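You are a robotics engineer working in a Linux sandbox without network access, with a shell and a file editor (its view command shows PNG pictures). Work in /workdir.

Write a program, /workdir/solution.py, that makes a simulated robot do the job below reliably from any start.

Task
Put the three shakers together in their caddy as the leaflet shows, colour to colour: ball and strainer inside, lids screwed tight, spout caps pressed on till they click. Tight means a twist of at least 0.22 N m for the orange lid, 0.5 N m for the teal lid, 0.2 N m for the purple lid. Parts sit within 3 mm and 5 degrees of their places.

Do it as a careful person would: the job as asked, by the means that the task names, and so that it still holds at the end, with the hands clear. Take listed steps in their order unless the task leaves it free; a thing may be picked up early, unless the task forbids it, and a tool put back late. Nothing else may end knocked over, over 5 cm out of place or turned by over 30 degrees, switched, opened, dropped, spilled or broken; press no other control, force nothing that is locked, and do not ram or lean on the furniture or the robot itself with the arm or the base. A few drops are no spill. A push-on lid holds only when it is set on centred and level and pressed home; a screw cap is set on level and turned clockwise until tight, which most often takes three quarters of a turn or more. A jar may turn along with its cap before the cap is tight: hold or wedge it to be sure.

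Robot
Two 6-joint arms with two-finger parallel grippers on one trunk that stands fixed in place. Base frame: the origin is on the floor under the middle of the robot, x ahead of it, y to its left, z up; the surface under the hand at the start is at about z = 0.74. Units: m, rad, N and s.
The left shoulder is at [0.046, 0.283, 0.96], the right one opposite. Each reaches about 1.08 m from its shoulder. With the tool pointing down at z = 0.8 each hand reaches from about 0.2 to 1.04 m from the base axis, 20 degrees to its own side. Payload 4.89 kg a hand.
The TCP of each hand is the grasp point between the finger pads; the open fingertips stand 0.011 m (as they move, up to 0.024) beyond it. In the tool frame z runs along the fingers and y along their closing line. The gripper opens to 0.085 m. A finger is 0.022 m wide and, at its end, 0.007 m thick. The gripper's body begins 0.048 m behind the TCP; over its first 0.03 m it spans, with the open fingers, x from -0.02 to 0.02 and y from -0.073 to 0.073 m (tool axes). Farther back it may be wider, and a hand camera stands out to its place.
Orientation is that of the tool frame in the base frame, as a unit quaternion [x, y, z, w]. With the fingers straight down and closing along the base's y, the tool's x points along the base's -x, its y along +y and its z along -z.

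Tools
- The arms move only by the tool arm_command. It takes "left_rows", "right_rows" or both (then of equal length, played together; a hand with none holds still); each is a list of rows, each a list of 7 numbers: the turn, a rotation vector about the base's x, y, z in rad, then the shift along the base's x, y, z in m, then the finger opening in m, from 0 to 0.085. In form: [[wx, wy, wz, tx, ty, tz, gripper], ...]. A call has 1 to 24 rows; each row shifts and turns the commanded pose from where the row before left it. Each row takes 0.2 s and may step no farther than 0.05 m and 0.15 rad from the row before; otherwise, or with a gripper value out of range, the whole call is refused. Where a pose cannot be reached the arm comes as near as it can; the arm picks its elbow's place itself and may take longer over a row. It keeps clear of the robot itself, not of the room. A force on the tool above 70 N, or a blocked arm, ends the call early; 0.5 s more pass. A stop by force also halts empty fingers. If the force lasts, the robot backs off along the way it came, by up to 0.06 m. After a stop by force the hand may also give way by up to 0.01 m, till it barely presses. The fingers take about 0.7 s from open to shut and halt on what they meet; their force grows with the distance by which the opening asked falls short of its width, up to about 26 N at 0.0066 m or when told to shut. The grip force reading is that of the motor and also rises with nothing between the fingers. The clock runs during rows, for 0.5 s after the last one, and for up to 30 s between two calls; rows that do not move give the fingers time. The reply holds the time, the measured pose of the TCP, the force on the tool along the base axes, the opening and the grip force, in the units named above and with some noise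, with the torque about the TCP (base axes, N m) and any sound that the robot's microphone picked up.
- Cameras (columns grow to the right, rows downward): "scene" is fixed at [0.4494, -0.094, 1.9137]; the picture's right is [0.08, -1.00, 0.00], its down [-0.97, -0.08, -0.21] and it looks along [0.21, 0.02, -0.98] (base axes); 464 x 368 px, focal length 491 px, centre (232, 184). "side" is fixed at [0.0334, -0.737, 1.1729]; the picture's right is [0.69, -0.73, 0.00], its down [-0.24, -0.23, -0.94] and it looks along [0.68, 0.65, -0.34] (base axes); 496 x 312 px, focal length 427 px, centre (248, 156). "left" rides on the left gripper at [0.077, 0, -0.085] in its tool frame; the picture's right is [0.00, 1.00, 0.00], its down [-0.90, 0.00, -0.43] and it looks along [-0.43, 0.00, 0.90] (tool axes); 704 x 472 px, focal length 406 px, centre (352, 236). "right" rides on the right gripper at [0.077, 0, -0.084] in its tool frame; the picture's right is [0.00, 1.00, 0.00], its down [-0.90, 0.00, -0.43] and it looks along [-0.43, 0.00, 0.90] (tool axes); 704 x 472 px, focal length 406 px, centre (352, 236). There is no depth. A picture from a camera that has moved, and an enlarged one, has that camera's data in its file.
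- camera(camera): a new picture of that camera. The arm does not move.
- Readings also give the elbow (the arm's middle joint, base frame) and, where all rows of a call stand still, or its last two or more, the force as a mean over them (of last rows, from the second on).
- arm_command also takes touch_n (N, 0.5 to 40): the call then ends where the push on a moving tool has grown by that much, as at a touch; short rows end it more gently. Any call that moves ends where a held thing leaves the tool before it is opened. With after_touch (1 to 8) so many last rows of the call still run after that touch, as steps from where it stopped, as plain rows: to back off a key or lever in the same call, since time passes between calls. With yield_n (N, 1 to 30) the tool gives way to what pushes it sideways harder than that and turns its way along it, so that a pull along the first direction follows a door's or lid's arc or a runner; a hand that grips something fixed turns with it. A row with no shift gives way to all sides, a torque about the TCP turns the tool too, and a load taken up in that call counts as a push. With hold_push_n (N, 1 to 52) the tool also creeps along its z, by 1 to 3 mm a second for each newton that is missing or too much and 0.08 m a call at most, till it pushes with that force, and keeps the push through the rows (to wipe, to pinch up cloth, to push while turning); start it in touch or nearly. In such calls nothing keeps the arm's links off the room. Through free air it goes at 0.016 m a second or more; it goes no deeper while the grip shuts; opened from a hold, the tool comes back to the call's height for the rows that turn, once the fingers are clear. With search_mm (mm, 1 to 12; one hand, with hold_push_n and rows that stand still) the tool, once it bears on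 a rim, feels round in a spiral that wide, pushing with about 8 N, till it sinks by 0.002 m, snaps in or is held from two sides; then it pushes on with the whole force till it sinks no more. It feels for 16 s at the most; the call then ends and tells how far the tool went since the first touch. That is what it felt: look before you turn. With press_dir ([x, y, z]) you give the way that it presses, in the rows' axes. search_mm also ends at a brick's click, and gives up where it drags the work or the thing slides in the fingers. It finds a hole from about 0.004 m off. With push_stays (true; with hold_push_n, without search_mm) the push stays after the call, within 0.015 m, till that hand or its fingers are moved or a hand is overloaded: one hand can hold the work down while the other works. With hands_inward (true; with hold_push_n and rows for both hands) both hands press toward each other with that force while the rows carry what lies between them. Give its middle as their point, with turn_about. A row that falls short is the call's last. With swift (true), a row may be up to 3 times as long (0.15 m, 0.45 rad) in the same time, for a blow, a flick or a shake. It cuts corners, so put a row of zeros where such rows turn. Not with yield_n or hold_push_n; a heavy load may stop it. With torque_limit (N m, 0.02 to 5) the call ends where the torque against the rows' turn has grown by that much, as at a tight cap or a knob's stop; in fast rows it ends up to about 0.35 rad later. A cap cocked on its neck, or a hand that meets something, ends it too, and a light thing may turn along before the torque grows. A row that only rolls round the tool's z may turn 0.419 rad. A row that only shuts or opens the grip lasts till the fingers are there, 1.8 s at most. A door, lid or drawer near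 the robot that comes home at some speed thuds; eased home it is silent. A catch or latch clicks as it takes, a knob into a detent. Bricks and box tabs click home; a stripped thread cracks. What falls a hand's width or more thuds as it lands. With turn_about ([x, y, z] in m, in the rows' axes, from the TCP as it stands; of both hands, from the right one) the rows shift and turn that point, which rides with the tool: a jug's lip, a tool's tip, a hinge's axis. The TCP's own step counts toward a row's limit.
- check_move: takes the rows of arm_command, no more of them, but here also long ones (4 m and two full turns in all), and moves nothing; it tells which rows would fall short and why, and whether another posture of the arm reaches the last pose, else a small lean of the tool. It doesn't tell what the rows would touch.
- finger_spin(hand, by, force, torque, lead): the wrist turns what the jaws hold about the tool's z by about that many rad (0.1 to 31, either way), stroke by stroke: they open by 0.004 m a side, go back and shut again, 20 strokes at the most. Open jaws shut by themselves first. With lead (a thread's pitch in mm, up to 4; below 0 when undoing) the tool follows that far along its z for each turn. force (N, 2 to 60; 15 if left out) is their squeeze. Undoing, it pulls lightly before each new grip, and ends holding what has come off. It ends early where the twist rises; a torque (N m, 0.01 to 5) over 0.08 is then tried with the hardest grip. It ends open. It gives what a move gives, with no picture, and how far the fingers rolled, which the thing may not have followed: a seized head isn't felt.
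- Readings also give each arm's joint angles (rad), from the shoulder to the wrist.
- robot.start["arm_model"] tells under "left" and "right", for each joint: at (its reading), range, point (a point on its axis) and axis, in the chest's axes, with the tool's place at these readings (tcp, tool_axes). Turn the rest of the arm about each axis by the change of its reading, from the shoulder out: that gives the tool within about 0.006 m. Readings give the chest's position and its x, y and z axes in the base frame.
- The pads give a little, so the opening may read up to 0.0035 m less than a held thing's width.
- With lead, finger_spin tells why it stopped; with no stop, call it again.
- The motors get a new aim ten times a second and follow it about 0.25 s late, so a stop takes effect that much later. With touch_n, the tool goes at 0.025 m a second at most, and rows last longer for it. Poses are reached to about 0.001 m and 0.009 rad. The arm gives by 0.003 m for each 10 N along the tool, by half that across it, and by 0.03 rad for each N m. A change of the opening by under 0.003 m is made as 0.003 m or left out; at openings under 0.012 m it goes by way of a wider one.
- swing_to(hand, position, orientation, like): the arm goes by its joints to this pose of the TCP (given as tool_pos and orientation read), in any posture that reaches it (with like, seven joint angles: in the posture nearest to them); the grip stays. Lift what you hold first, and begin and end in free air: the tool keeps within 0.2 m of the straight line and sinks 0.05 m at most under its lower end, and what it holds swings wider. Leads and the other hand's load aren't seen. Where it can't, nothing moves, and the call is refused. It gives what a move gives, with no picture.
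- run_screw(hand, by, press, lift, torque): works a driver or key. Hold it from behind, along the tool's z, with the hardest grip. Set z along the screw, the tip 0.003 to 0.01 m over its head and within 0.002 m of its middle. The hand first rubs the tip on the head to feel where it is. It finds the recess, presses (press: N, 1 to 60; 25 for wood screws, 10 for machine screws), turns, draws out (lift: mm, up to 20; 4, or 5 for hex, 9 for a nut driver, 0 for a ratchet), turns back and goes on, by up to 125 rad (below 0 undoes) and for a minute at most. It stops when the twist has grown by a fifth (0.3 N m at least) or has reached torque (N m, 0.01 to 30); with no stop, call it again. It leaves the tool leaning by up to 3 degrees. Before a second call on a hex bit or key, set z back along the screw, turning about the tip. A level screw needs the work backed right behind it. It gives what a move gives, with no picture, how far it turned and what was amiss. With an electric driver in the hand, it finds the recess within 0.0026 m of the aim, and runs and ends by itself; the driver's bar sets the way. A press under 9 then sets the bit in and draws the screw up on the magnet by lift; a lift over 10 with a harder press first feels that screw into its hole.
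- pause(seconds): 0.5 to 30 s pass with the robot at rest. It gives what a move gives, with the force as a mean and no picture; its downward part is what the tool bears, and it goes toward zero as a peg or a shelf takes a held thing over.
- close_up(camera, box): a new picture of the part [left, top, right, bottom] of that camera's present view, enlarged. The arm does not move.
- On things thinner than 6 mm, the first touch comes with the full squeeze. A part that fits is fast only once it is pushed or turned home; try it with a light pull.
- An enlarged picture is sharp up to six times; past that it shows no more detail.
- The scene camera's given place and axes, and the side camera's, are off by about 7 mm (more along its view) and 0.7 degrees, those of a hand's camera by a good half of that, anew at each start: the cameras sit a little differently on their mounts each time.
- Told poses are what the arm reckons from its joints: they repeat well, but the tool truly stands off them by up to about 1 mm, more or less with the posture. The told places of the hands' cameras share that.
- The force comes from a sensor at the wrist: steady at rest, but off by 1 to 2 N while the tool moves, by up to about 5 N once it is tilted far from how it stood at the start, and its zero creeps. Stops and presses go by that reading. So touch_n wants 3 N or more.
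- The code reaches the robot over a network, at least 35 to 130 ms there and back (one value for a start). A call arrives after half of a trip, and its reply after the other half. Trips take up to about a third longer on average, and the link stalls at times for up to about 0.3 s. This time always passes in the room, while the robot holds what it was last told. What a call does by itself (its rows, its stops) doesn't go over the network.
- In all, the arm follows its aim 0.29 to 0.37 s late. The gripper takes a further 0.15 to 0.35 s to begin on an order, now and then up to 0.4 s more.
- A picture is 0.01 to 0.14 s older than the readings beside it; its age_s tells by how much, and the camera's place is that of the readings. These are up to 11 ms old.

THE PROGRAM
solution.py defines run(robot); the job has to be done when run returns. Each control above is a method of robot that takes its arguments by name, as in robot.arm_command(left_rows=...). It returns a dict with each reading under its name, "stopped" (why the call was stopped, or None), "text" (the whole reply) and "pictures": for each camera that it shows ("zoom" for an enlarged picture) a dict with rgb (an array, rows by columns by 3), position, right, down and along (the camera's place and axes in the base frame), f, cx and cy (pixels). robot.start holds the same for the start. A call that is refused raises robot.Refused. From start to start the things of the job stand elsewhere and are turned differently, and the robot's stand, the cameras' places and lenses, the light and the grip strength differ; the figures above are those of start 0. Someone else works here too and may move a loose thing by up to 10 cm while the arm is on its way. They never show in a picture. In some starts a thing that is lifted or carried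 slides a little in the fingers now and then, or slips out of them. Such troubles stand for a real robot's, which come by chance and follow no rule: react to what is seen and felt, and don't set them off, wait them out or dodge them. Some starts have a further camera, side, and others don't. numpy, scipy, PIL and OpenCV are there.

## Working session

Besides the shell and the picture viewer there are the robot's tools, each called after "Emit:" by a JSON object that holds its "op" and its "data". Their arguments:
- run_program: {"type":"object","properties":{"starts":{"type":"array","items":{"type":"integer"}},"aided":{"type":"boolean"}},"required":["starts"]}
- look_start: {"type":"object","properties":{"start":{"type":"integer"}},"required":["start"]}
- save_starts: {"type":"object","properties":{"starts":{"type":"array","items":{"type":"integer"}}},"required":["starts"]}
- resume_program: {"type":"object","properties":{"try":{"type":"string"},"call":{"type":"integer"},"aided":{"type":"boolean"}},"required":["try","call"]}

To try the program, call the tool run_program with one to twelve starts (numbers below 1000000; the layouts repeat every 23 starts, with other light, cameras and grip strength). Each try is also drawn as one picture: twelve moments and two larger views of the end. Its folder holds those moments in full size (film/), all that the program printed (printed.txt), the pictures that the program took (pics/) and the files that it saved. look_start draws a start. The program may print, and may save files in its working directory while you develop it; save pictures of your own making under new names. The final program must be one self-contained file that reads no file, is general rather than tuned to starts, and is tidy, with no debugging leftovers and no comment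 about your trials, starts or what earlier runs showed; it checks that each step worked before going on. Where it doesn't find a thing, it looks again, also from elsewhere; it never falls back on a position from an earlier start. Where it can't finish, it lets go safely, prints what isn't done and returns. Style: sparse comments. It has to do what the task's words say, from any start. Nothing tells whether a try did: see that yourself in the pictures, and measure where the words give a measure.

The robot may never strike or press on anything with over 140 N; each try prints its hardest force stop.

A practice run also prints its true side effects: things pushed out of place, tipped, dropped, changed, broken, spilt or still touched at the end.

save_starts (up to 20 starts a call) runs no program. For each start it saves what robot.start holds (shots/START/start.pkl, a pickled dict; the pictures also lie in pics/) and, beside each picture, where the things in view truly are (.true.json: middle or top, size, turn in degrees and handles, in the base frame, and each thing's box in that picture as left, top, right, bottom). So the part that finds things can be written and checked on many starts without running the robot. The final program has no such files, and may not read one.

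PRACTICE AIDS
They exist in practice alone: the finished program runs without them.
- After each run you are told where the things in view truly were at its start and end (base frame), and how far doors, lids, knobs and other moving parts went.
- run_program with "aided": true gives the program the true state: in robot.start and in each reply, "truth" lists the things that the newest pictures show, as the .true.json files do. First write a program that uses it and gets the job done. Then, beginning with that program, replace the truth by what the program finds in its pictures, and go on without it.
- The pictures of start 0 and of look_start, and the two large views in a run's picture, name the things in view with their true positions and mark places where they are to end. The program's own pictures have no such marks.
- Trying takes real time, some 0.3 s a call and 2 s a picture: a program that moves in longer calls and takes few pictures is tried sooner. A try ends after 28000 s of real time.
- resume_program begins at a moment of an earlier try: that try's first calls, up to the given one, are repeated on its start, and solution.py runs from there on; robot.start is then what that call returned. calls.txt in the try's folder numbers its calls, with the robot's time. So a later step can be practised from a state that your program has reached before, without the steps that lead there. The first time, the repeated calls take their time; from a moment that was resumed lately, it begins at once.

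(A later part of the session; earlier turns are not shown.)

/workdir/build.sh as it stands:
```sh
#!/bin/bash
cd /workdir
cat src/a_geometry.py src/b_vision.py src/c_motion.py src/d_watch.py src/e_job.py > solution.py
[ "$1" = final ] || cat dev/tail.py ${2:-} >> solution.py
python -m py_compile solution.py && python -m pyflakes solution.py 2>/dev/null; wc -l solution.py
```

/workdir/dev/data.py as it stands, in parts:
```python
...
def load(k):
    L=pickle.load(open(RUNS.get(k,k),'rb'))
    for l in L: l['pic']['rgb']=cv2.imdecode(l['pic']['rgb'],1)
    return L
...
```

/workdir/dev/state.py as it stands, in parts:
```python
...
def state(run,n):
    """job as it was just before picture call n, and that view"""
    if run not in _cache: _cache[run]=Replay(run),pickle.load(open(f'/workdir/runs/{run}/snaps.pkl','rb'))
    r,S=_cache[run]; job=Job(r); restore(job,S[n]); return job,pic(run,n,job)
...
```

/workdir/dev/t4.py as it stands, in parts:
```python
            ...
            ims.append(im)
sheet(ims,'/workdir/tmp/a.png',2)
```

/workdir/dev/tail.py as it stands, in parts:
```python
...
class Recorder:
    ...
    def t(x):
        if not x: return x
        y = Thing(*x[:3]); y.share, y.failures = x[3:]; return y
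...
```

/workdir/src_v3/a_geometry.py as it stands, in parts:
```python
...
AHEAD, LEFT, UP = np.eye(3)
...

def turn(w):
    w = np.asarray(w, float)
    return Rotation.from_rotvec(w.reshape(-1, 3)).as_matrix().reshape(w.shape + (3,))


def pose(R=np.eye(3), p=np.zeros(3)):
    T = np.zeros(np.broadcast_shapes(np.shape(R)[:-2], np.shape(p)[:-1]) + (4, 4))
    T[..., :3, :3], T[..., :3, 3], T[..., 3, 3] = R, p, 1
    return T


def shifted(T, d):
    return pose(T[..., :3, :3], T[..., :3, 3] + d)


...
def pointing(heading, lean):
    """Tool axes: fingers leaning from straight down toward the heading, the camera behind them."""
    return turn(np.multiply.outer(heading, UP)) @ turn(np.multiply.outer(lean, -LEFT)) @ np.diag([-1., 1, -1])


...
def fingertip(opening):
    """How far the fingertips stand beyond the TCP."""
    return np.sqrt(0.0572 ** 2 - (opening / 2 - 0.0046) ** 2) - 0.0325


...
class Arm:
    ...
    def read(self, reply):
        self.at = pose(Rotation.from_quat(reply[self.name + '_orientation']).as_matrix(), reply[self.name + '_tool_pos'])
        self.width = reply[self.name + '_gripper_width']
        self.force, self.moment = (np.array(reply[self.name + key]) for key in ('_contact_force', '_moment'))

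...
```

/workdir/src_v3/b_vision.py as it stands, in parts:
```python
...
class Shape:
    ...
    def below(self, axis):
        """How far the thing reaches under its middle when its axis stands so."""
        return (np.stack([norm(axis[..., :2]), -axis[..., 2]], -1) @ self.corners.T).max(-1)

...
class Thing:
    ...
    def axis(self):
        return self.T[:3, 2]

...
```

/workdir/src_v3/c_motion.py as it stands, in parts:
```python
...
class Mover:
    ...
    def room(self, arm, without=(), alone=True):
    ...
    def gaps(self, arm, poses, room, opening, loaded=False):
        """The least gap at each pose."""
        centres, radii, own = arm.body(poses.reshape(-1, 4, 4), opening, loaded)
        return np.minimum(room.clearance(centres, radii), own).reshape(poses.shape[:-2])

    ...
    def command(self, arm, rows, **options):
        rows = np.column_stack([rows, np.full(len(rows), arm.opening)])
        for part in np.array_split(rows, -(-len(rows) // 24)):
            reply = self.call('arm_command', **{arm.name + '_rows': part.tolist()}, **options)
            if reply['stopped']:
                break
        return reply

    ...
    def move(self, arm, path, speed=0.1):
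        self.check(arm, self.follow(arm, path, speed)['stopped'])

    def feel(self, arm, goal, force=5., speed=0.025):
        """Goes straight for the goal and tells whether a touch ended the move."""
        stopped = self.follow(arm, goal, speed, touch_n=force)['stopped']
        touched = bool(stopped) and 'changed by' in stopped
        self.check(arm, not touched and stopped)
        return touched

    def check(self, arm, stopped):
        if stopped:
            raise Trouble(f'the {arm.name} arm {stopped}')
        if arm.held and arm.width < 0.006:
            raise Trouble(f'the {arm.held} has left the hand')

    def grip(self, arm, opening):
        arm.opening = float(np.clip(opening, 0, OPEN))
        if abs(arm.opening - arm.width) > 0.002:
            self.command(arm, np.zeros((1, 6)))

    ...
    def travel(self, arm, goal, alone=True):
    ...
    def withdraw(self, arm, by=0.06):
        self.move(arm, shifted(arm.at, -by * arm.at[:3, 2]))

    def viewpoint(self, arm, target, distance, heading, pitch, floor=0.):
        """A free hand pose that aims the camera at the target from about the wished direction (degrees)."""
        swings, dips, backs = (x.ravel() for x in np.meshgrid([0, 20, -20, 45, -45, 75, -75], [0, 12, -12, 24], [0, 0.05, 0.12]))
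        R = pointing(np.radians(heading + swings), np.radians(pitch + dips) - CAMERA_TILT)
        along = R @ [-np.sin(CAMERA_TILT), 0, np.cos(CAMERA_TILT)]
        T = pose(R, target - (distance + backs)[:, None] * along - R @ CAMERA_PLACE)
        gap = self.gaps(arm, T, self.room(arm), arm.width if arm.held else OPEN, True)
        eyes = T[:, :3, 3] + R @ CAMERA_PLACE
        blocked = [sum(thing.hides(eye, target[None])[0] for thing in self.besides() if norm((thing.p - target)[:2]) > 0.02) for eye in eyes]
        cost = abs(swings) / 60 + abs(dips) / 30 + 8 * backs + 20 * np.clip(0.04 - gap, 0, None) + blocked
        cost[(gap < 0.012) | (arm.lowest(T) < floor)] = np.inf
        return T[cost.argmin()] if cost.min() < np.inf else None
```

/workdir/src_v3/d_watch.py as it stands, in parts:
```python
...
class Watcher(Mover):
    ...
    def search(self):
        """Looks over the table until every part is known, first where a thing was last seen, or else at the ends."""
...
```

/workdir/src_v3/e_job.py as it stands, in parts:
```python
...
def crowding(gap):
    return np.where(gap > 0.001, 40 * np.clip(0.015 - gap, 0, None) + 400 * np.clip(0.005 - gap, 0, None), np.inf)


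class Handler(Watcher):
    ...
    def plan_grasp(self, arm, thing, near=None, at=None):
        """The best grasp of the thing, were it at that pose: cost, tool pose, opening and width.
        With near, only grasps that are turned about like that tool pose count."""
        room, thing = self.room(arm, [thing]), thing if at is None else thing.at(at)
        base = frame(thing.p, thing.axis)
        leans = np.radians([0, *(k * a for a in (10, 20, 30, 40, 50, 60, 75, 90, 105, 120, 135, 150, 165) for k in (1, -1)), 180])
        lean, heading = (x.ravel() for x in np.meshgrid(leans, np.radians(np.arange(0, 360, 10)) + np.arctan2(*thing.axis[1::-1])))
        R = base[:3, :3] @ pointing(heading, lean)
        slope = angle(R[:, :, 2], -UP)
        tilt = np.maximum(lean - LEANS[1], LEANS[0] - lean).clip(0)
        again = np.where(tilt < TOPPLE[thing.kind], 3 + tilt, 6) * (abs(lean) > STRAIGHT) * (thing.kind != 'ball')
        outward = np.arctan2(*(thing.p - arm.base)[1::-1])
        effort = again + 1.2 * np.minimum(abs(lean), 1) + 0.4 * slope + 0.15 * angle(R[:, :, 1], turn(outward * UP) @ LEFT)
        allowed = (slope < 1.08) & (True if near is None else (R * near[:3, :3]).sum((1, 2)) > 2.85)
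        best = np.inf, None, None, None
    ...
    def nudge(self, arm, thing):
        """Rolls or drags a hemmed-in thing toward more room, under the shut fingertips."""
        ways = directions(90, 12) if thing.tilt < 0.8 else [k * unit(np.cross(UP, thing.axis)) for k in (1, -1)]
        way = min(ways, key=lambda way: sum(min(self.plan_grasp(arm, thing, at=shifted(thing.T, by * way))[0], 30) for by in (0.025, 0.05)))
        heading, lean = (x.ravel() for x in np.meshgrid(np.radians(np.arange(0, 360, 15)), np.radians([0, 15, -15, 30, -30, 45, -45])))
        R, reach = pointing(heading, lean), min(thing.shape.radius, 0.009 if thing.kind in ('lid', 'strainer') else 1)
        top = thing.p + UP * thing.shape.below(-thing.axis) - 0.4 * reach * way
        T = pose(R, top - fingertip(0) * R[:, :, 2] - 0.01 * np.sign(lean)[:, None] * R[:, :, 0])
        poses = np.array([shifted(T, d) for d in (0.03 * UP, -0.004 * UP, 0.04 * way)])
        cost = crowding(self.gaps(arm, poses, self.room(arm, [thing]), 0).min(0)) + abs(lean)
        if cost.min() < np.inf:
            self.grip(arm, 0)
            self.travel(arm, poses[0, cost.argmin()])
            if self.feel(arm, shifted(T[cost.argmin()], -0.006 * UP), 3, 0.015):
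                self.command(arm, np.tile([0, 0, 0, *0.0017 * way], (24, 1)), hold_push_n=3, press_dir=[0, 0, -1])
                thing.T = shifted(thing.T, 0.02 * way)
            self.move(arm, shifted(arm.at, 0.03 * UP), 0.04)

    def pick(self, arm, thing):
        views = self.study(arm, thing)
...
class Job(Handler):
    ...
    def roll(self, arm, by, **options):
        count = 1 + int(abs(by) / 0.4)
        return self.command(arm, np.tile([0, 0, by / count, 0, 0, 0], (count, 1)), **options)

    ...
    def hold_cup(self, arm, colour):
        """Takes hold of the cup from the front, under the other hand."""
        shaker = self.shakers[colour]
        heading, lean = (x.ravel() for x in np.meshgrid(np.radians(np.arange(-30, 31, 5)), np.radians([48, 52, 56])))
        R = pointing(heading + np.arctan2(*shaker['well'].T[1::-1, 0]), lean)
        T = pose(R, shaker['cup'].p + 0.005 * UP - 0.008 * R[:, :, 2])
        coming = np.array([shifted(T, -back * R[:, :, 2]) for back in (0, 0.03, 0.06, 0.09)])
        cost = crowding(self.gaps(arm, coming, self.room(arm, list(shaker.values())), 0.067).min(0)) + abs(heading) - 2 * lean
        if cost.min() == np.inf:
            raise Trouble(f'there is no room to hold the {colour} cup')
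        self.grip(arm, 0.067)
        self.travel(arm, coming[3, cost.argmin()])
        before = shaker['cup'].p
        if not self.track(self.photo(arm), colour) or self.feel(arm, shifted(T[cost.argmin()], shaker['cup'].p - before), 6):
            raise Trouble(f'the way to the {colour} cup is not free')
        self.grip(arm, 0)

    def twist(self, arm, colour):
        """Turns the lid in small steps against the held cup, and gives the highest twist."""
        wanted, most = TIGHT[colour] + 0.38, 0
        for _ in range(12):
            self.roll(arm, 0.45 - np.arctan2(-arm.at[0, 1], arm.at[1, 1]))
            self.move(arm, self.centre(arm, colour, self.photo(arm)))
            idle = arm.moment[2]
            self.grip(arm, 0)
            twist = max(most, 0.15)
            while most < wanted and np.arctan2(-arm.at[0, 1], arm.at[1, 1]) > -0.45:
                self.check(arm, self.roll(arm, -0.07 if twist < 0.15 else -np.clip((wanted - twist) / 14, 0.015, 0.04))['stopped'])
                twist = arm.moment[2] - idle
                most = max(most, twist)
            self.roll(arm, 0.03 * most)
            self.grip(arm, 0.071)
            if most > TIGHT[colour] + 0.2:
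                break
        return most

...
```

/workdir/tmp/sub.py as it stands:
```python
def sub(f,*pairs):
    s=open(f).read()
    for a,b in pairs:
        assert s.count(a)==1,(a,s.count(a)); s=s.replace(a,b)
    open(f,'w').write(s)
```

```bash
cd /workdir && cat > tmp/e1.py <<'EOF'
import sys; sys.path.insert(0,'/workdir/tmp')
from sub import sub
sub('src/e_job.py',
("""        heading, lean = (x.ravel() for x in np.meshgrid(np.radians(np.arange(0, 360, 15)), np.radians([0, 15, -15, 30, -30, 45, -45])))
        R, reach = pointing(heading, lean), min(thing.shape.radius, 0.009 if thing.kind in ('lid', 'strainer') else 1)
        top = thing.p + UP * thing.shape.below(-thing.axis) - 0.4 * reach * way
        T = pose(R, top - fingertip(0) * R[:, :, 2] - 0.01 * np.sign(lean)[:, None] * R[:, :, 0])
        poses = np.array([shifted(T, d) for d in (0.03 * UP, -0.004 * UP, 0.04 * way)])
        cost = crowding(self.gaps(arm, poses, self.room(arm, [thing]), 0).min(0)) + abs(lean)
        if cost.min() < np.inf:
            self.grip(arm, 0)
            self.travel(arm, poses[0, cost.argmin()])
            if self.feel(arm, shifted(T[cost.argmin()], -0.006 * UP), 3, 0.015):
                self.command(arm, np.tile([0, 0, 0, *0.0017 * way], (24, 1)), hold_push_n=3, press_dir=[0, 0, -1])
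                thing.T = shifted(thing.T, 0.02 * way)
""",
"""        along, back, heading, lean = combinations([0, -0.03, 0.03] if thing.kind == 'cup' else [0], [0.4, 0.2, 0],
                                                  np.radians(np.arange(0, 360, 15)), np.radians(np.arange(-45, 46, 15)))
        R, reach = pointing(heading, lean), 0.009 if thing.kind in ('lid', 'strainer') else thing.shape.radius
        top = thing.p + UP * thing.shape.below(-thing.axis) + np.outer(along, thing.axis * [1, 1, 0]) - np.outer(back * reach, way)
        T = pose(R, top - fingertip(0) * R[:, :, 2] - 0.01 * np.sign(lean)[:, None] * R[:, :, 0])
        strokes = np.outer(0.02 + 0.05 * back, way)
        poses = np.array([shifted(T, d) for d in (0.03 * UP, -0.004 * UP, strokes)])
        cost = crowding(self.gaps(arm, poses, self.room(arm, [thing]), 0).min(0)) + abs(lean) + 10 * abs(along) - 3 * back
        if cost.min() < np.inf:
            i = cost.argmin()
            self.grip(arm, 0)
            self.travel(arm, poses[0, i])
            if self.feel(arm, shifted(T[i], -0.006 * UP), 3, 0.015):
                self.command(arm, np.tile([0, 0, 0, *strokes[i] / 24], (24, 1)), hold_push_n=3, press_dir=[0, 0, -1])
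                thing.T = shifted(thing.T, strokes[i] / 2)
"""),
("lean, heading = (x.ravel() for x in np.meshgrid(leans, np.radians(np.arange(0, 360, 10)) + np.arctan2(*thing.axis[1::-1])))",
 "lean, heading = combinations(leans, np.radians(np.arange(0, 360, 10)) + np.arctan2(*thing.axis[1::-1]))"),
("heading, lean = (x.ravel() for x in np.meshgrid(np.radians(np.arange(-30, 31, 5)), np.radians([48, 52, 56])))",
 "heading, lean = combinations(np.radians(np.arange(-30, 31, 5)), np.radians([48, 52, 56]))"))
sub('src/c_motion.py',
("swings, dips, backs = (x.ravel() for x in np.meshgrid([0, 20, -20, 45, -45, 75, -75], [0, 12, -12, 24], [0, 0.05, 0.12]))",
 "swings, dips, backs = combinations([0, 20, -20, 45, -45, 75, -75], [0, 12, -12, 24], [0, 0.05, 0.12])"))
sub('src/a_geometry.py',
("""def turn(w):""", """def combinations(*choices):
    return [x.ravel() for x in np.meshgrid(*choices)]


def turn(w):"""))
EOF
python tmp/e1.py; cat > tmp/t12.py <<'EOF'
import sys; sys.path.insert(0,'/workdir/tmp')
from t4 import *
run=sys.argv[1]; n=int(sys.argv[2])
for dy in (0,-0.002,-0.004,-0.006):
    job,v=state(run,n); job.__class__=Fake; arm=job.left
    th=[t for t in job.loose if t.kind=='cup' and t.colour=='teal'][0]; th.T=shifted(th.T,dy*LEFT); print(dy,th.p)
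    for k in range(3):
        c=job.plan_grasp(arm,th)[0]; print(' grasp',c)
        if c<99: break
        t0=time.time(); job.nudge(arm,th); print(th.p,time.time()-t0)
EOF
python tmp/t12.py 024_start1033 72
```

```text
0 [0.8856 0.1201 0.7657]
 grasp inf
  travel left T[0.915 0.117 0.847] z[-0.   -0.71 -0.71] y[ 1. -0.  0.] gap 0.0087
  feel T[0.915 0.117 0.811] z[-0.   -0.71 -0.71] y[ 1. -0.  0.]
  command [0.     0.     0.     0.003  0.0399 0.    ] {'hold_push_n': 3, 'press_dir': [0, 0, -1]}
  move T[0.915 0.117 0.853] z[-0.   -0.71 -0.71] y[ 1. -0.  0.]
[0.8871 0.14   0.7657] 2.711601495742798
 grasp 8.054981063054843
-0.002 [0.8856 0.1181 0.7657]
 grasp inf
  travel left T[0.915 0.115 0.847] z[-0.   -0.71 -0.71] y[ 1. -0.  0.] gap 0.0072
  feel T[0.915 0.115 0.811] z[-0.   -0.71 -0.71] y[ 1. -0.  0.]
  command [0.     0.     0.     0.003  0.0399 0.    ] {'hold_push_n': 3, 'press_dir': [0, 0, -1]}
  move T[0.915 0.115 0.853] z[-0.   -0.71 -0.71] y[ 1. -0.  0.]
[0.8871 0.138  0.7657] 3.1064586639404297
 grasp 8.125125463140819
-0.004 [0.8856 0.1161 0.7657]
 grasp inf
  travel left T[0.915 0.113 0.847] z[-0.   -0.71 -0.71] y[ 1. -0.  0.] gap 0.0059
  feel T[0.915 0.113 0.811] z[-0.   -0.71 -0.71] y[ 1. -0.  0.]
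  command [0.     0.     0.     0.003  0.0399 0.    ] {'hold_push_n': 3, 'press_dir': [0, 0, -1]}
  move T[0.915 0.113 0.853] z[-0.   -0.71 -0.71] y[ 1. -0.  0.]
[0.8871 0.136  0.7657] 2.30088210105896
 grasp 8.205118614126805
-0.006 [0.8856 0.1141 0.7657]
 grasp infTraceback (most recent call last):
  File "/workdir/tmp/t12.py", line 10, in <module>
    t0=time.time(); job.nudge(arm,th); print(th.p,time.time()-t0)
                    ~~~~~~~~~^^^^^^^^
  File "<string>", line 1125, in nudge
  File "/workdir/tmp/t4.py", line 8, in travel
    path,gap=s.route(arm,goal); print('  travel',arm.name,P(goal),'gap',gap.min().round(4)); arm.at=goal
    ^^^^^^^^
TypeError: cannot unpack non-iterable NoneType object
```

```bash
cd /workdir && cat > tmp/e1.py <<'EOF'
import sys; sys.path.insert(0,'/workdir/tmp')
from sub import sub
sub('src/e_job.py',
("for d in (0.03 * UP, -0.004 * UP, strokes)])", "for d in (0.015 * UP - 0.05 * R[:, :, 2], 0.015 * UP, -0.004 * UP, strokes)])"),
("""            self.travel(arm, poses[0, i])
""", """            self.travel(arm, poses[0, i])
            self.move(arm, poses[1, i])
"""),
("            self.move(arm, shifted(arm.at, 0.03 * UP), 0.04)\n\n    def pick", "            self.move(arm, shifted(arm.at, 0.015 * UP), 0.04)\n            self.withdraw(arm, 0.05)\n\n    def pick"))
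EOF
python tmp/e1.py;python tmp/t12.py 024_start1033 72
```

```text
0 [0.8856 0.1201 0.7657]
 grasp inf
  travel left T[0.915 0.153 0.867] z[-0.   -0.71 -0.71] y[ 1. -0.  0.] gap 0.0252
  move T[0.915 0.117 0.832] z[-0.   -0.71 -0.71] y[ 1. -0.  0.]
  feel T[0.915 0.117 0.811] z[-0.   -0.71 -0.71] y[ 1. -0.  0.]
  command [0.     0.     0.     0.003  0.0399 0.    ] {'hold_push_n': 3, 'press_dir': [0, 0, -1]}
  move T[0.915 0.117 0.838] z[-0.   -0.71 -0.71] y[ 1. -0.  0.]
  move T[0.915 0.153 0.873] z[-0.   -0.71 -0.71] y[ 1. -0.  0.]
[0.8871 0.14   0.7657] 3.962114095687866
 grasp 8.054981063054843
-0.002 [0.8856 0.1181 0.7657]
 grasp inf
  travel left T[0.915 0.151 0.867] z[-0.   -0.71 -0.71] y[ 1. -0.  0.] gap 0.0252
  move T[0.915 0.115 0.832] z[-0.   -0.71 -0.71] y[ 1. -0.  0.]
  feel T[0.915 0.115 0.811] z[-0.   -0.71 -0.71] y[ 1. -0.  0.]
  command [0.     0.     0.     0.003  0.0399 0.    ] {'hold_push_n': 3, 'press_dir': [0, 0, -1]}
  move T[0.915 0.115 0.838] z[-0.   -0.71 -0.71] y[ 1. -0.  0.]
  move T[0.915 0.151 0.873] z[-0.   -0.71 -0.71] y[ 1. -0.  0.]
[0.8871 0.138  0.7657] 3.6204066276550293
 grasp 8.125125463140819
-0.004 [0.8856 0.1161 0.7657]
 grasp inf
  travel left T[0.915 0.149 0.867] z[-0.   -0.71 -0.71] y[ 1. -0.  0.] gap 0.0252
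  move T[0.915 0.113 0.832] z[-0.   -0.71 -0.71] y[ 1. -0.  0.]
  feel T[0.915 0.113 0.811] z[-0.   -0.71 -0.71] y[ 1. -0.  0.]
  command [0.     0.     0.     0.003  0.0399 0.    ] {'hold_push_n': 3, 'press_dir': [0, 0, -1]}
  move T[0.915 0.113 0.838] z[-0.   -0.71 -0.71] y[ 1. -0.  0.]
  move T[0.915 0.149 0.873] z[-0.   -0.71 -0.71] y[ 1. -0.  0.]
[0.8871 0.136  0.7657] 3.520725965499878
 grasp 8.205118614126805
-0.006 [0.8856 0.1141 0.7657]
 grasp inf
  travel left T[0.915 0.147 0.867] z[-0.   -0.71 -0.71] y[ 1. -0.  0.] gap 0.0252
  move T[0.915 0.111 0.832] z[-0.   -0.71 -0.71] y[ 1. -0.  0.]
  feel T[0.915 0.111 0.811] z[-0.   -0.71 -0.71] y[ 1. -0.  0.]
  command [0.     0.     0.     0.003  0.0399 0.    ] {'hold_push_n': 3, 'press_dir': [0, 0, -1]}
  move T[0.915 0.111 0.838] z[-0.   -0.71 -0.71] y[ 1. -0.  0.]
  move T[0.915 0.147 0.873] z[-0.   -0.71 -0.71] y[ 1. -0.  0.]
[0.8871 0.134  0.7657] 4.09025239944458
 grasp 8.285053563168153
```

```bash
cd /workdir && cat > tmp/t13.py <<'EOF'
import pickle,sys,re,numpy as np
run=sys.argv[1]
L=pickle.load(open(f'/workdir/runs/{run}/log.pkl','rb')); tr=open(f'/workdir/runs/{run}/trace.txt').read().split('\n')
for i,l in enumerate(tr):
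    if ' twist ' in l:
        a=int(l.split()[0]); b=[int(x.split()[0]) for x in tr[i+1:] if re.search(r'^\s*\d+\s+\S+ {5}-> ',x)][0]; arm=l.split()[3]
        print(l, '->',b)
        for k in range(a,b+1):
            n,kw,r=L[k]
            if n=='arm_command':
                rows=np.array(kw[arm+'_rows']) if arm+'_rows' in kw else None
                if rows is not None: print('  ',k,round(rows[:,2].sum(),3),rows[0,6],np.round(r[arm+'_moment'],2),np.round(r[arm+'_contact_force'],1))
EOF
python tmp/t13.py 024_start1016 | head -90; grep -h "lid tight" runs/02[2-4]*/printed.txt | awk '{print $1,$7}' | sort | awk '{a[$1]=a[$1]" "$2} END{for(k in a)print k,a[k]}'
```

```text
 304  596.4   twist right orange -> 329
   304 -0.0 0.071 [0.02 0.14 0.02] [ 1.1 -0.2  1.9]
   305 0.442 0.071 [-0.07  0.15  0.02] [1.1 0.5 0.5]
   307 0.0 0.071 [-0.06  0.12  0.02] [0.9 0.4 0.2]
   308 0.0 0.0 [-0.1   0.13  0.03] [0.9 0.7 0.6]
   309 -0.032 0.0 [0.07 0.16 0.21] [ 1.2 -0.6  0.9]
   310 -0.029 0.0 [-0.12  0.23  0.22] [ 1.6  0.6 -0.1]
   311 -0.029 0.0 [-0.1   0.08  0.25] [0.5 0.4 0.6]
   312 -0.026 0.0 [-0.05  0.12  0.27] [1.  0.  0.7]
   313 -0.025 0.0 [-0.15  0.2   0.29] [1.5 0.8 0.2]
   314 -0.024 0.0 [-0.04  0.16  0.32] [1.2 0.  0.3]
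   315 -0.021 0.0 [-0.07  0.18  0.33] [1.4 0.4 0.2]
   316 -0.021 0.0 [0.   0.19 0.35] [ 1.3 -0.3  0.6]
   317 -0.019 0.0 [-0.03  0.21  0.37] [1.6 0.2 0.3]
   318 -0.018 0.0 [-0.09  0.15  0.38] [1.2 0.4 0.7]
   319 -0.017 0.0 [-0.06  0.14  0.39] [1.3 0.3 0.6]
   320 -0.016 0.0 [0.04 0.12 0.39] [ 0.7 -0.5  0.6]
   321 -0.016 0.0 [-0.14  0.1   0.4 ] [1.  0.7 0.8]
   322 -0.016 0.0 [-0.17  0.11  0.41] [0.9 1.  1.4]
   323 -0.015 0.0 [-0.02  0.06  0.41] [-0.2 -0.2  1.6]
   324 -0.015 0.0 [-0.01  0.37  0.4 ] [1.3 0.3 1.2]
   325 -0.016 0.0 [-0.68 -0.09  0.36] [1.5 3.6 0.6]
   326 -0.019 0.0 [-0.52 -0.1   0.15] [1.4 1.5 0. ]
   327 -0.07 0.0 [-0.17  0.23  1.14] [ 1.3 -0.5 -0.2]
   328 0.034 0.0 [-0.11  0.2   0.56] [ 1.1  0.4 -0.6]
   329 0.0 0.071 [ 0.04  0.09 -0.01] [ 0.6 -0.3  0.7]
 365  701.5   twist right purple -> 389
   365 0.0 0.071 [-0.03  0.01  0.02] [0.2 0.2 0.2]
   366 0.45 0.071 [-0.15  0.06  0.  ] [0.7 1.  0.6]
   368 0.0 0.071 [-0.08  0.08  0.01] [0.8 0.5 0.4]
   369 0.0 0.0 [-0.03  0.18 -0.01] [0.  3.  0.6]
   370 -0.031 0.0 [0.03 0.19 0.2 ] [0.4 2.2 0.4]
   371 -0.028 0.0 [-0.04  0.12  0.22] [0.3 1.5 0.3]
   372 -0.026 0.0 [0.   0.22 0.25] [0.  2.4 0.1]
   373 -0.024 0.0 [-0.03  0.12  0.28] [-0.7  2.9  0.5]
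   374 -0.022 0.0 [0.03 0.27 0.28] [0.2 2.5 0. ]
   375 -0.022 0.0 [-0.06  0.13  0.3 ] [ 0.7  1.2 -0.2]
   376 -0.021 0.0 [-0.08  0.2   0.31] [0.2 2.9 0.2]
   377 -0.02 0.0 [0.05 0.17 0.34] [-0.2  2.5 -0.4]
   378 -0.018 0.0 [0.02 0.26 0.35] [0.5 2.2 0.9]
   379 -0.017 0.0 [0.04 0.16 0.36] [-0.5  2.6  0.4]
   380 -0.016 0.0 [-0.1   0.11  0.35] [0.4 1.4 0.1]
   381 -0.017 0.0 [0.04 0.2  0.37] [0.  1.9 0.6]
   382 -0.016 0.0 [0.15 0.17 0.36] [ 0.1  1.2 -0.1]
   383 -0.016 0.0 [0.02 0.22 0.37] [-0.1  2.6  0.4]
   384 -0.016 0.0 [-0.02  0.13  0.36] [ 0.7  0.8 -0.1]
   385 -0.016 0.0 [-0.11  0.17  0.36] [ 1.1  0.9 -0.2]
   386 -0.016 0.0 [-0.01  0.04  0.38] [-0.7  3.   0. ]
   387 -0.015 0.0 [-0.02  0.03  0.76] [-1.3  2.6  0.4]
   388 0.022 0.0 [0.06 0.05 0.34] [-0.6  2.1  0.6]
   389 0.0 0.071 [-0.06  0.02  0.  ] [0.3 0.4 0.9]
 425  806.8   twist right teal -> 443
   425 -0.0 0.071 [0.04 0.06 0.01] [ 0.6 -0.3  0.6]
   426 0.444 0.071 [0.04 0.08 0.02] [ 0.7 -0.2  0.7]
   428 0.0 0.071 [0.02 0.06 0.01] [ 0.5 -0.2  0.3]
   429 0.0 0.0 [0.14 0.14 0.01] [ 0.9 -0.6  0.2]
   430 -0.04 0.0 [0.05 0.09 0.22] [ 0.9 -0.5  0.3]
   431 -0.04 0.0 [0.01 0.07 0.31] [ 0.5 -0.4  0. ]
   432 -0.04 0.0 [0.03 0.12 0.38] [ 0.9 -0.6 -0.4]
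   433 -0.036 0.0 [0.02 0.27 0.45] [ 1.8 -0.7  0.6]
   434 -0.031 0.0 [0.11 0.13 0.52] [ 0.9 -1.3 -0.2]
   435 -0.026 0.0 [0.14 0.15 0.57] [ 1.1 -1.4  0.8]
   436 -0.023 0.0 [-0.09 -0.19  0.47] [ 1.5 -0.3  0. ]
   437 -0.03 0.0 [-0.1  -0.12  0.65] [ 0.9  1.  -0.4]
   438 -0.017 0.0 [-0.25 -0.05  0.36] [ 1.8 -0.3  0.7]
   439 -0.038 0.0 [0.23 0.29 0.49] [ 0.3 -1.8  3.3]
   440 -0.029 0.0 [0.11 0.17 0.4 ] [ 1.6 -1.6  1.6]
   441 -0.035 0.0 [0.08 0.21 0.89] [ 0.5 -0.1  0.3]
   442 0.026 0.0 [-0.19  0.21 -0.01] [ 0.8 -1.2  1.6]
   443 0.0 0.071 [0.05 0.23 0.01] [ 1.6 -0.3  0.1]
orange  0.60 0.60 0.61 0.61 0.62 0.62 0.62 0.63 0.63 0.65 0.65 0.65 0.65 0.65 0.66 0.68 0.68 0.69 0.70 0.70 0.71 0.73 0.73 0.74 0.74 0.75 0.77 0.78 0.80 0.82 0.83 0.87 0.88 0.90 1.12
purple  0.60 0.60 0.61 0.61 0.61 0.62 0.63 0.64 0.64 0.65 0.65 0.65 0.65 0.65 0.66 0.67 0.67 0.67 0.68 0.68 0.70 0.71 0.72 0.73 0.74 0.75 0.77 0.77 0.78 0.80 0.81 0.82 0.84 0.84 0.85
teal  0.88 0.88 0.88 0.88 0.88 0.88 0.88 0.88 0.88 0.89 0.89 0.89 0.89 0.89 0.89 0.89 0.89 0.90 0.90 0.90 0.90 0.90 0.90 0.90 0.90 0.90 0.90 0.90 0.91 0.91 0.91 0.92 0.92 0.92 0.92
```

```bash
cd /workdir && cat > tmp/t13.py <<'EOF'
import pickle,sys,re,glob,numpy as np
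for d in sorted(glob.glob(f'/workdir/runs/{sys.argv[1]}')):
    L=pickle.load(open(d+'/log.pkl','rb')); tr=open(d+'/trace.txt').read().split('\n')
    for i,l in enumerate(tr):
        if ' twist ' in l and sys.argv[2] in l:
            a=int(l.split()[0]); b=[int(x.split()[0]) for x in tr[i+1:] if re.search(r'^\s*\d+\s+\S+ {5}(-> |!!!)',x)][0]; arm=l.split()[3]
            o=[];tot=0
            for k in range(a,b+1):
                n,kw,r=L[k]
                if n=='arm_command' and arm+'_rows' in kw:
                    rows=np.array(kw[arm+'_rows'])
                    if rows[0,6]==0 and rows[:,2].sum()!=0: o.append(f"{100*r[arm+'_moment'][2]:.0f}"); tot+=min(0,rows[:,2].sum())
                    elif rows[0,6]==0: o.append('|')
            print(d.split('start')[-1],f'{tot:.2f}',' '.join(o))
EOF
python tmp/t13.py '02[34]*' teal; python tmp/t13.py '024*' orange;  python tmp/t13.py '024*' purple
```

```text
236 -0.43 | 21 26 37 43 49 55 61 63 68 66 72 62 77 80 82 81 85 84 89 47
240 -0.39 | 22 29 37 45 49 52 48 62 66 63 69 77 79 78 78 87 49
241 -0.40 | 20 29 37 44 50 55 60 65 65 69 71 73 80 81 86 88 91 44
249 -0.42 | 19 28 35 42 50 56 59 63 66 68 72 76 79 81 85 80 87 89 36
253 -0.41 | 23 29 35 45 51 53 59 62 63 70 71 75 75 80 82 72 86 91 52
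258 -0.62 | 26 36 42 48 54 60 63 66 71 72 74 76 79 79 81 80 70 73 67 67 38 52 56 62 74 81 82 85 86 91 50
262 -0.70 | 22 29 40 44 48 57 47 67 69 65 75 79 75 83 84 85 83 82 79 72 69 69 66 61 50 47 52 67 69 77 86 89 90 41
269 -0.41 | 20 26 35 43 48 54 58 64 66 69 73 74 77 82 84 86 89 41
270 -0.64 | 24 31 40 47 52 58 61 66 68 68 73 76 81 84 84 89 89 89 86 85 84 81 67 54 56 55 64 70 77 86 92 42
271 -0.39 | 28 35 46 52 58 61 65 69 70 72 76 76 81 84 90 90 88 95 52
273 -0.42 | 22 28 34 43 51 55 60 65 67 69 72 75 78 79 82 84 88 92 43
275 -0.40 | 21 29 37 44 49 54 59 62 66 70 73 75 79 76 80 85 89 52
1014 -0.46 | 25 28 36 42 46 51 56 57 60 64 67 69 72 72 73 76 81 81 85 88 41
1015 -0.57 | 22 30 39 45 50 55 60 64 66 68 71 73 72 73 71 56 57 58 68 72 76 80 80 83 83 86 88 40
1016 -0.39 | 22 31 38 45 52 57 47 65 36 49 40 89 -1
1017 -0.63 | 29 35 43 49 56 61 65 66 72 73 70 69 65 51 49 53 67 72 77 77 82 84 85 89 89 92 94 96 48
1020 -0.43 | 23 32 40 44 51 56 60 63 66 70 73 75 78 77 78 82 84 86 89 43
1021 -0.56 | 23 31 39 45 49 53 56 62 47 45 47 60 64 68 68 72 77 74 77 80 84 87 87 91 50
1024 -0.57 | 24 31 39 45 49 56 59 63 66 65 70 72 73 77 79 83 84 88 86 88 83 52 59 66 71 81 90 44
1026 -0.39 | 23 30 39 47 53 56 63 68 69 73 76 79 80 83 87 88 91 38
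1029 -0.40 | 23 31 36 46 50 58 59 67 69 69 73 78 80 84 85 89 91 49
1031 -0.57 | 26 34 42 48 54 58 64 65 65 63 61 66 58 47 56 58 70 71 73 74 77 80 81 82 85 92 45
1032 -0.40 | 21 31 38 44 50 57 61 65 69 70 73 75 79 82 83 88 91 44
1014 -0.41 | 16 19 23 23 26 29 30 31 31 34 37 39 38 37 38 40 40 40 36 65 38
1015 -0.43 | 16 19 22 24 27 28 30 32 34 36 37 37 38 39 39 39 41 40 41 39 40 77 31
1016 -0.44 | 21 22 25 27 29 32 33 35 37 38 39 39 40 41 41 40 36 15 114 56
1017 -0.42 | 22 25 28 29 31 33 35 36 39 40 41 43 43 44 43 45 44 45 43 63 92 46
1020 -0.42 | 20 23 24 26 29 30 31 35 35 37 40 40 41 42 40 40 41 41 40 46 70 37
1021 -0.45 | 16 18 20 22 25 27 28 30 34 33 36 37 38 40 41 40 41 43 41 40 42 62 27
1024 -0.35 | 22 24 25 27 29 32 35 34 35 36 38 38 37 39 38 38 37 61 21
1026 -0.43 | 17 20 22 24 29 29 32 32 34 37 37 38 41 42 42 42 41 41 41 41 62 32
1029 -0.42 | 18 22 24 27 29 31 32 34 37 37 39 39 39 40 41 39 38 41 41 36 49 65 54
1031 -0.43 | 21 20 24 25 27 31 32 34 36 38 41 40 42 43 42 43 40 40 41 54 64 35
1032 -0.47 | 14 18 21 23 25 29 32 31 33 35 37 36 39 39 39 40 41 41 40 42 63 10
1033 -0.42 | 19 22 24 26 30 30 32 33 34 35 36 38 40 37 40 40 40 42 41 41 53 73 38
1014 -0.40 | 18 20 19 22 25 26 28 29 32 32 33 36 34 37 36 37 36 34 61 29
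1015 -0.40 | 17 20 23 25 26 28 29 32 32 33 33 35 35 36 36 37 36 37 36 67 30
1016 -0.36 | 20 22 25 28 28 30 31 34 35 36 35 37 36 37 36 36 38 76 34
1017 -0.35 | 27 27 29 30 33 35 35 36 39 40 39 41 40 40 41 40 41 72 44
1020 -0.47 | 13 18 21 25 25 28 29 33 32 33 35 36 37 37 38 38 38 39 36 44 76 36
1021 -0.36 | 21 23 26 28 29 31 32 34 36 34 37 38 38 37 38 37 38 42 74 32
1024 -0.28 | 27 30 30 31 34 34 36 36 35 35 36 36 35 51 56 64 38
1026 -0.40 | 20 16 27 29 29 31 35 34 37 40 38 39 39 40 37 54 71 42
1029 -0.45 | 17 21 22 24 27 26 29 31 33 33 36 37 39 39 37 37 37 38 37 52 59 63 35
1031 -0.46 | 16 21 24 26 28 30 31 31 34 36 37 38 39 38 37 36 39 41 58 64 33
1032 -0.41 | 19 20 23 24 27 28 28 31 31 33 35 36 36 36 38 37 37 38 29 69 44
1033 -0.42 | 17 18 21 23 26 28 29 31 32 33 34 36 38 37 38 38 39 38 36 49 66 46
```

```bash
cd /workdir && cat > tmp/e1.py <<'EOF'
import sys; sys.path.insert(0,'/workdir/tmp')
from sub import sub
sub('src/e_job.py',
("""            twist = max(most, 0.15)
""", ""),
("""                self.check(arm, self.roll(arm, -0.07 if twist < 0.15 else -np.clip((wanted - twist) / 14, 0.015, 0.04))['stopped'])
                twist = arm.moment[2] - idle
                most = max(most, twist)
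""", """                self.check(arm, self.roll(arm, -np.clip((wanted - most) / 14, 0.015, 0.04))['stopped'])
                most = max(most, arm.moment[2] - idle)
"""))
EOF
python tmp/e1.py; ./build.sh
```

```text
1610 solution.py
```

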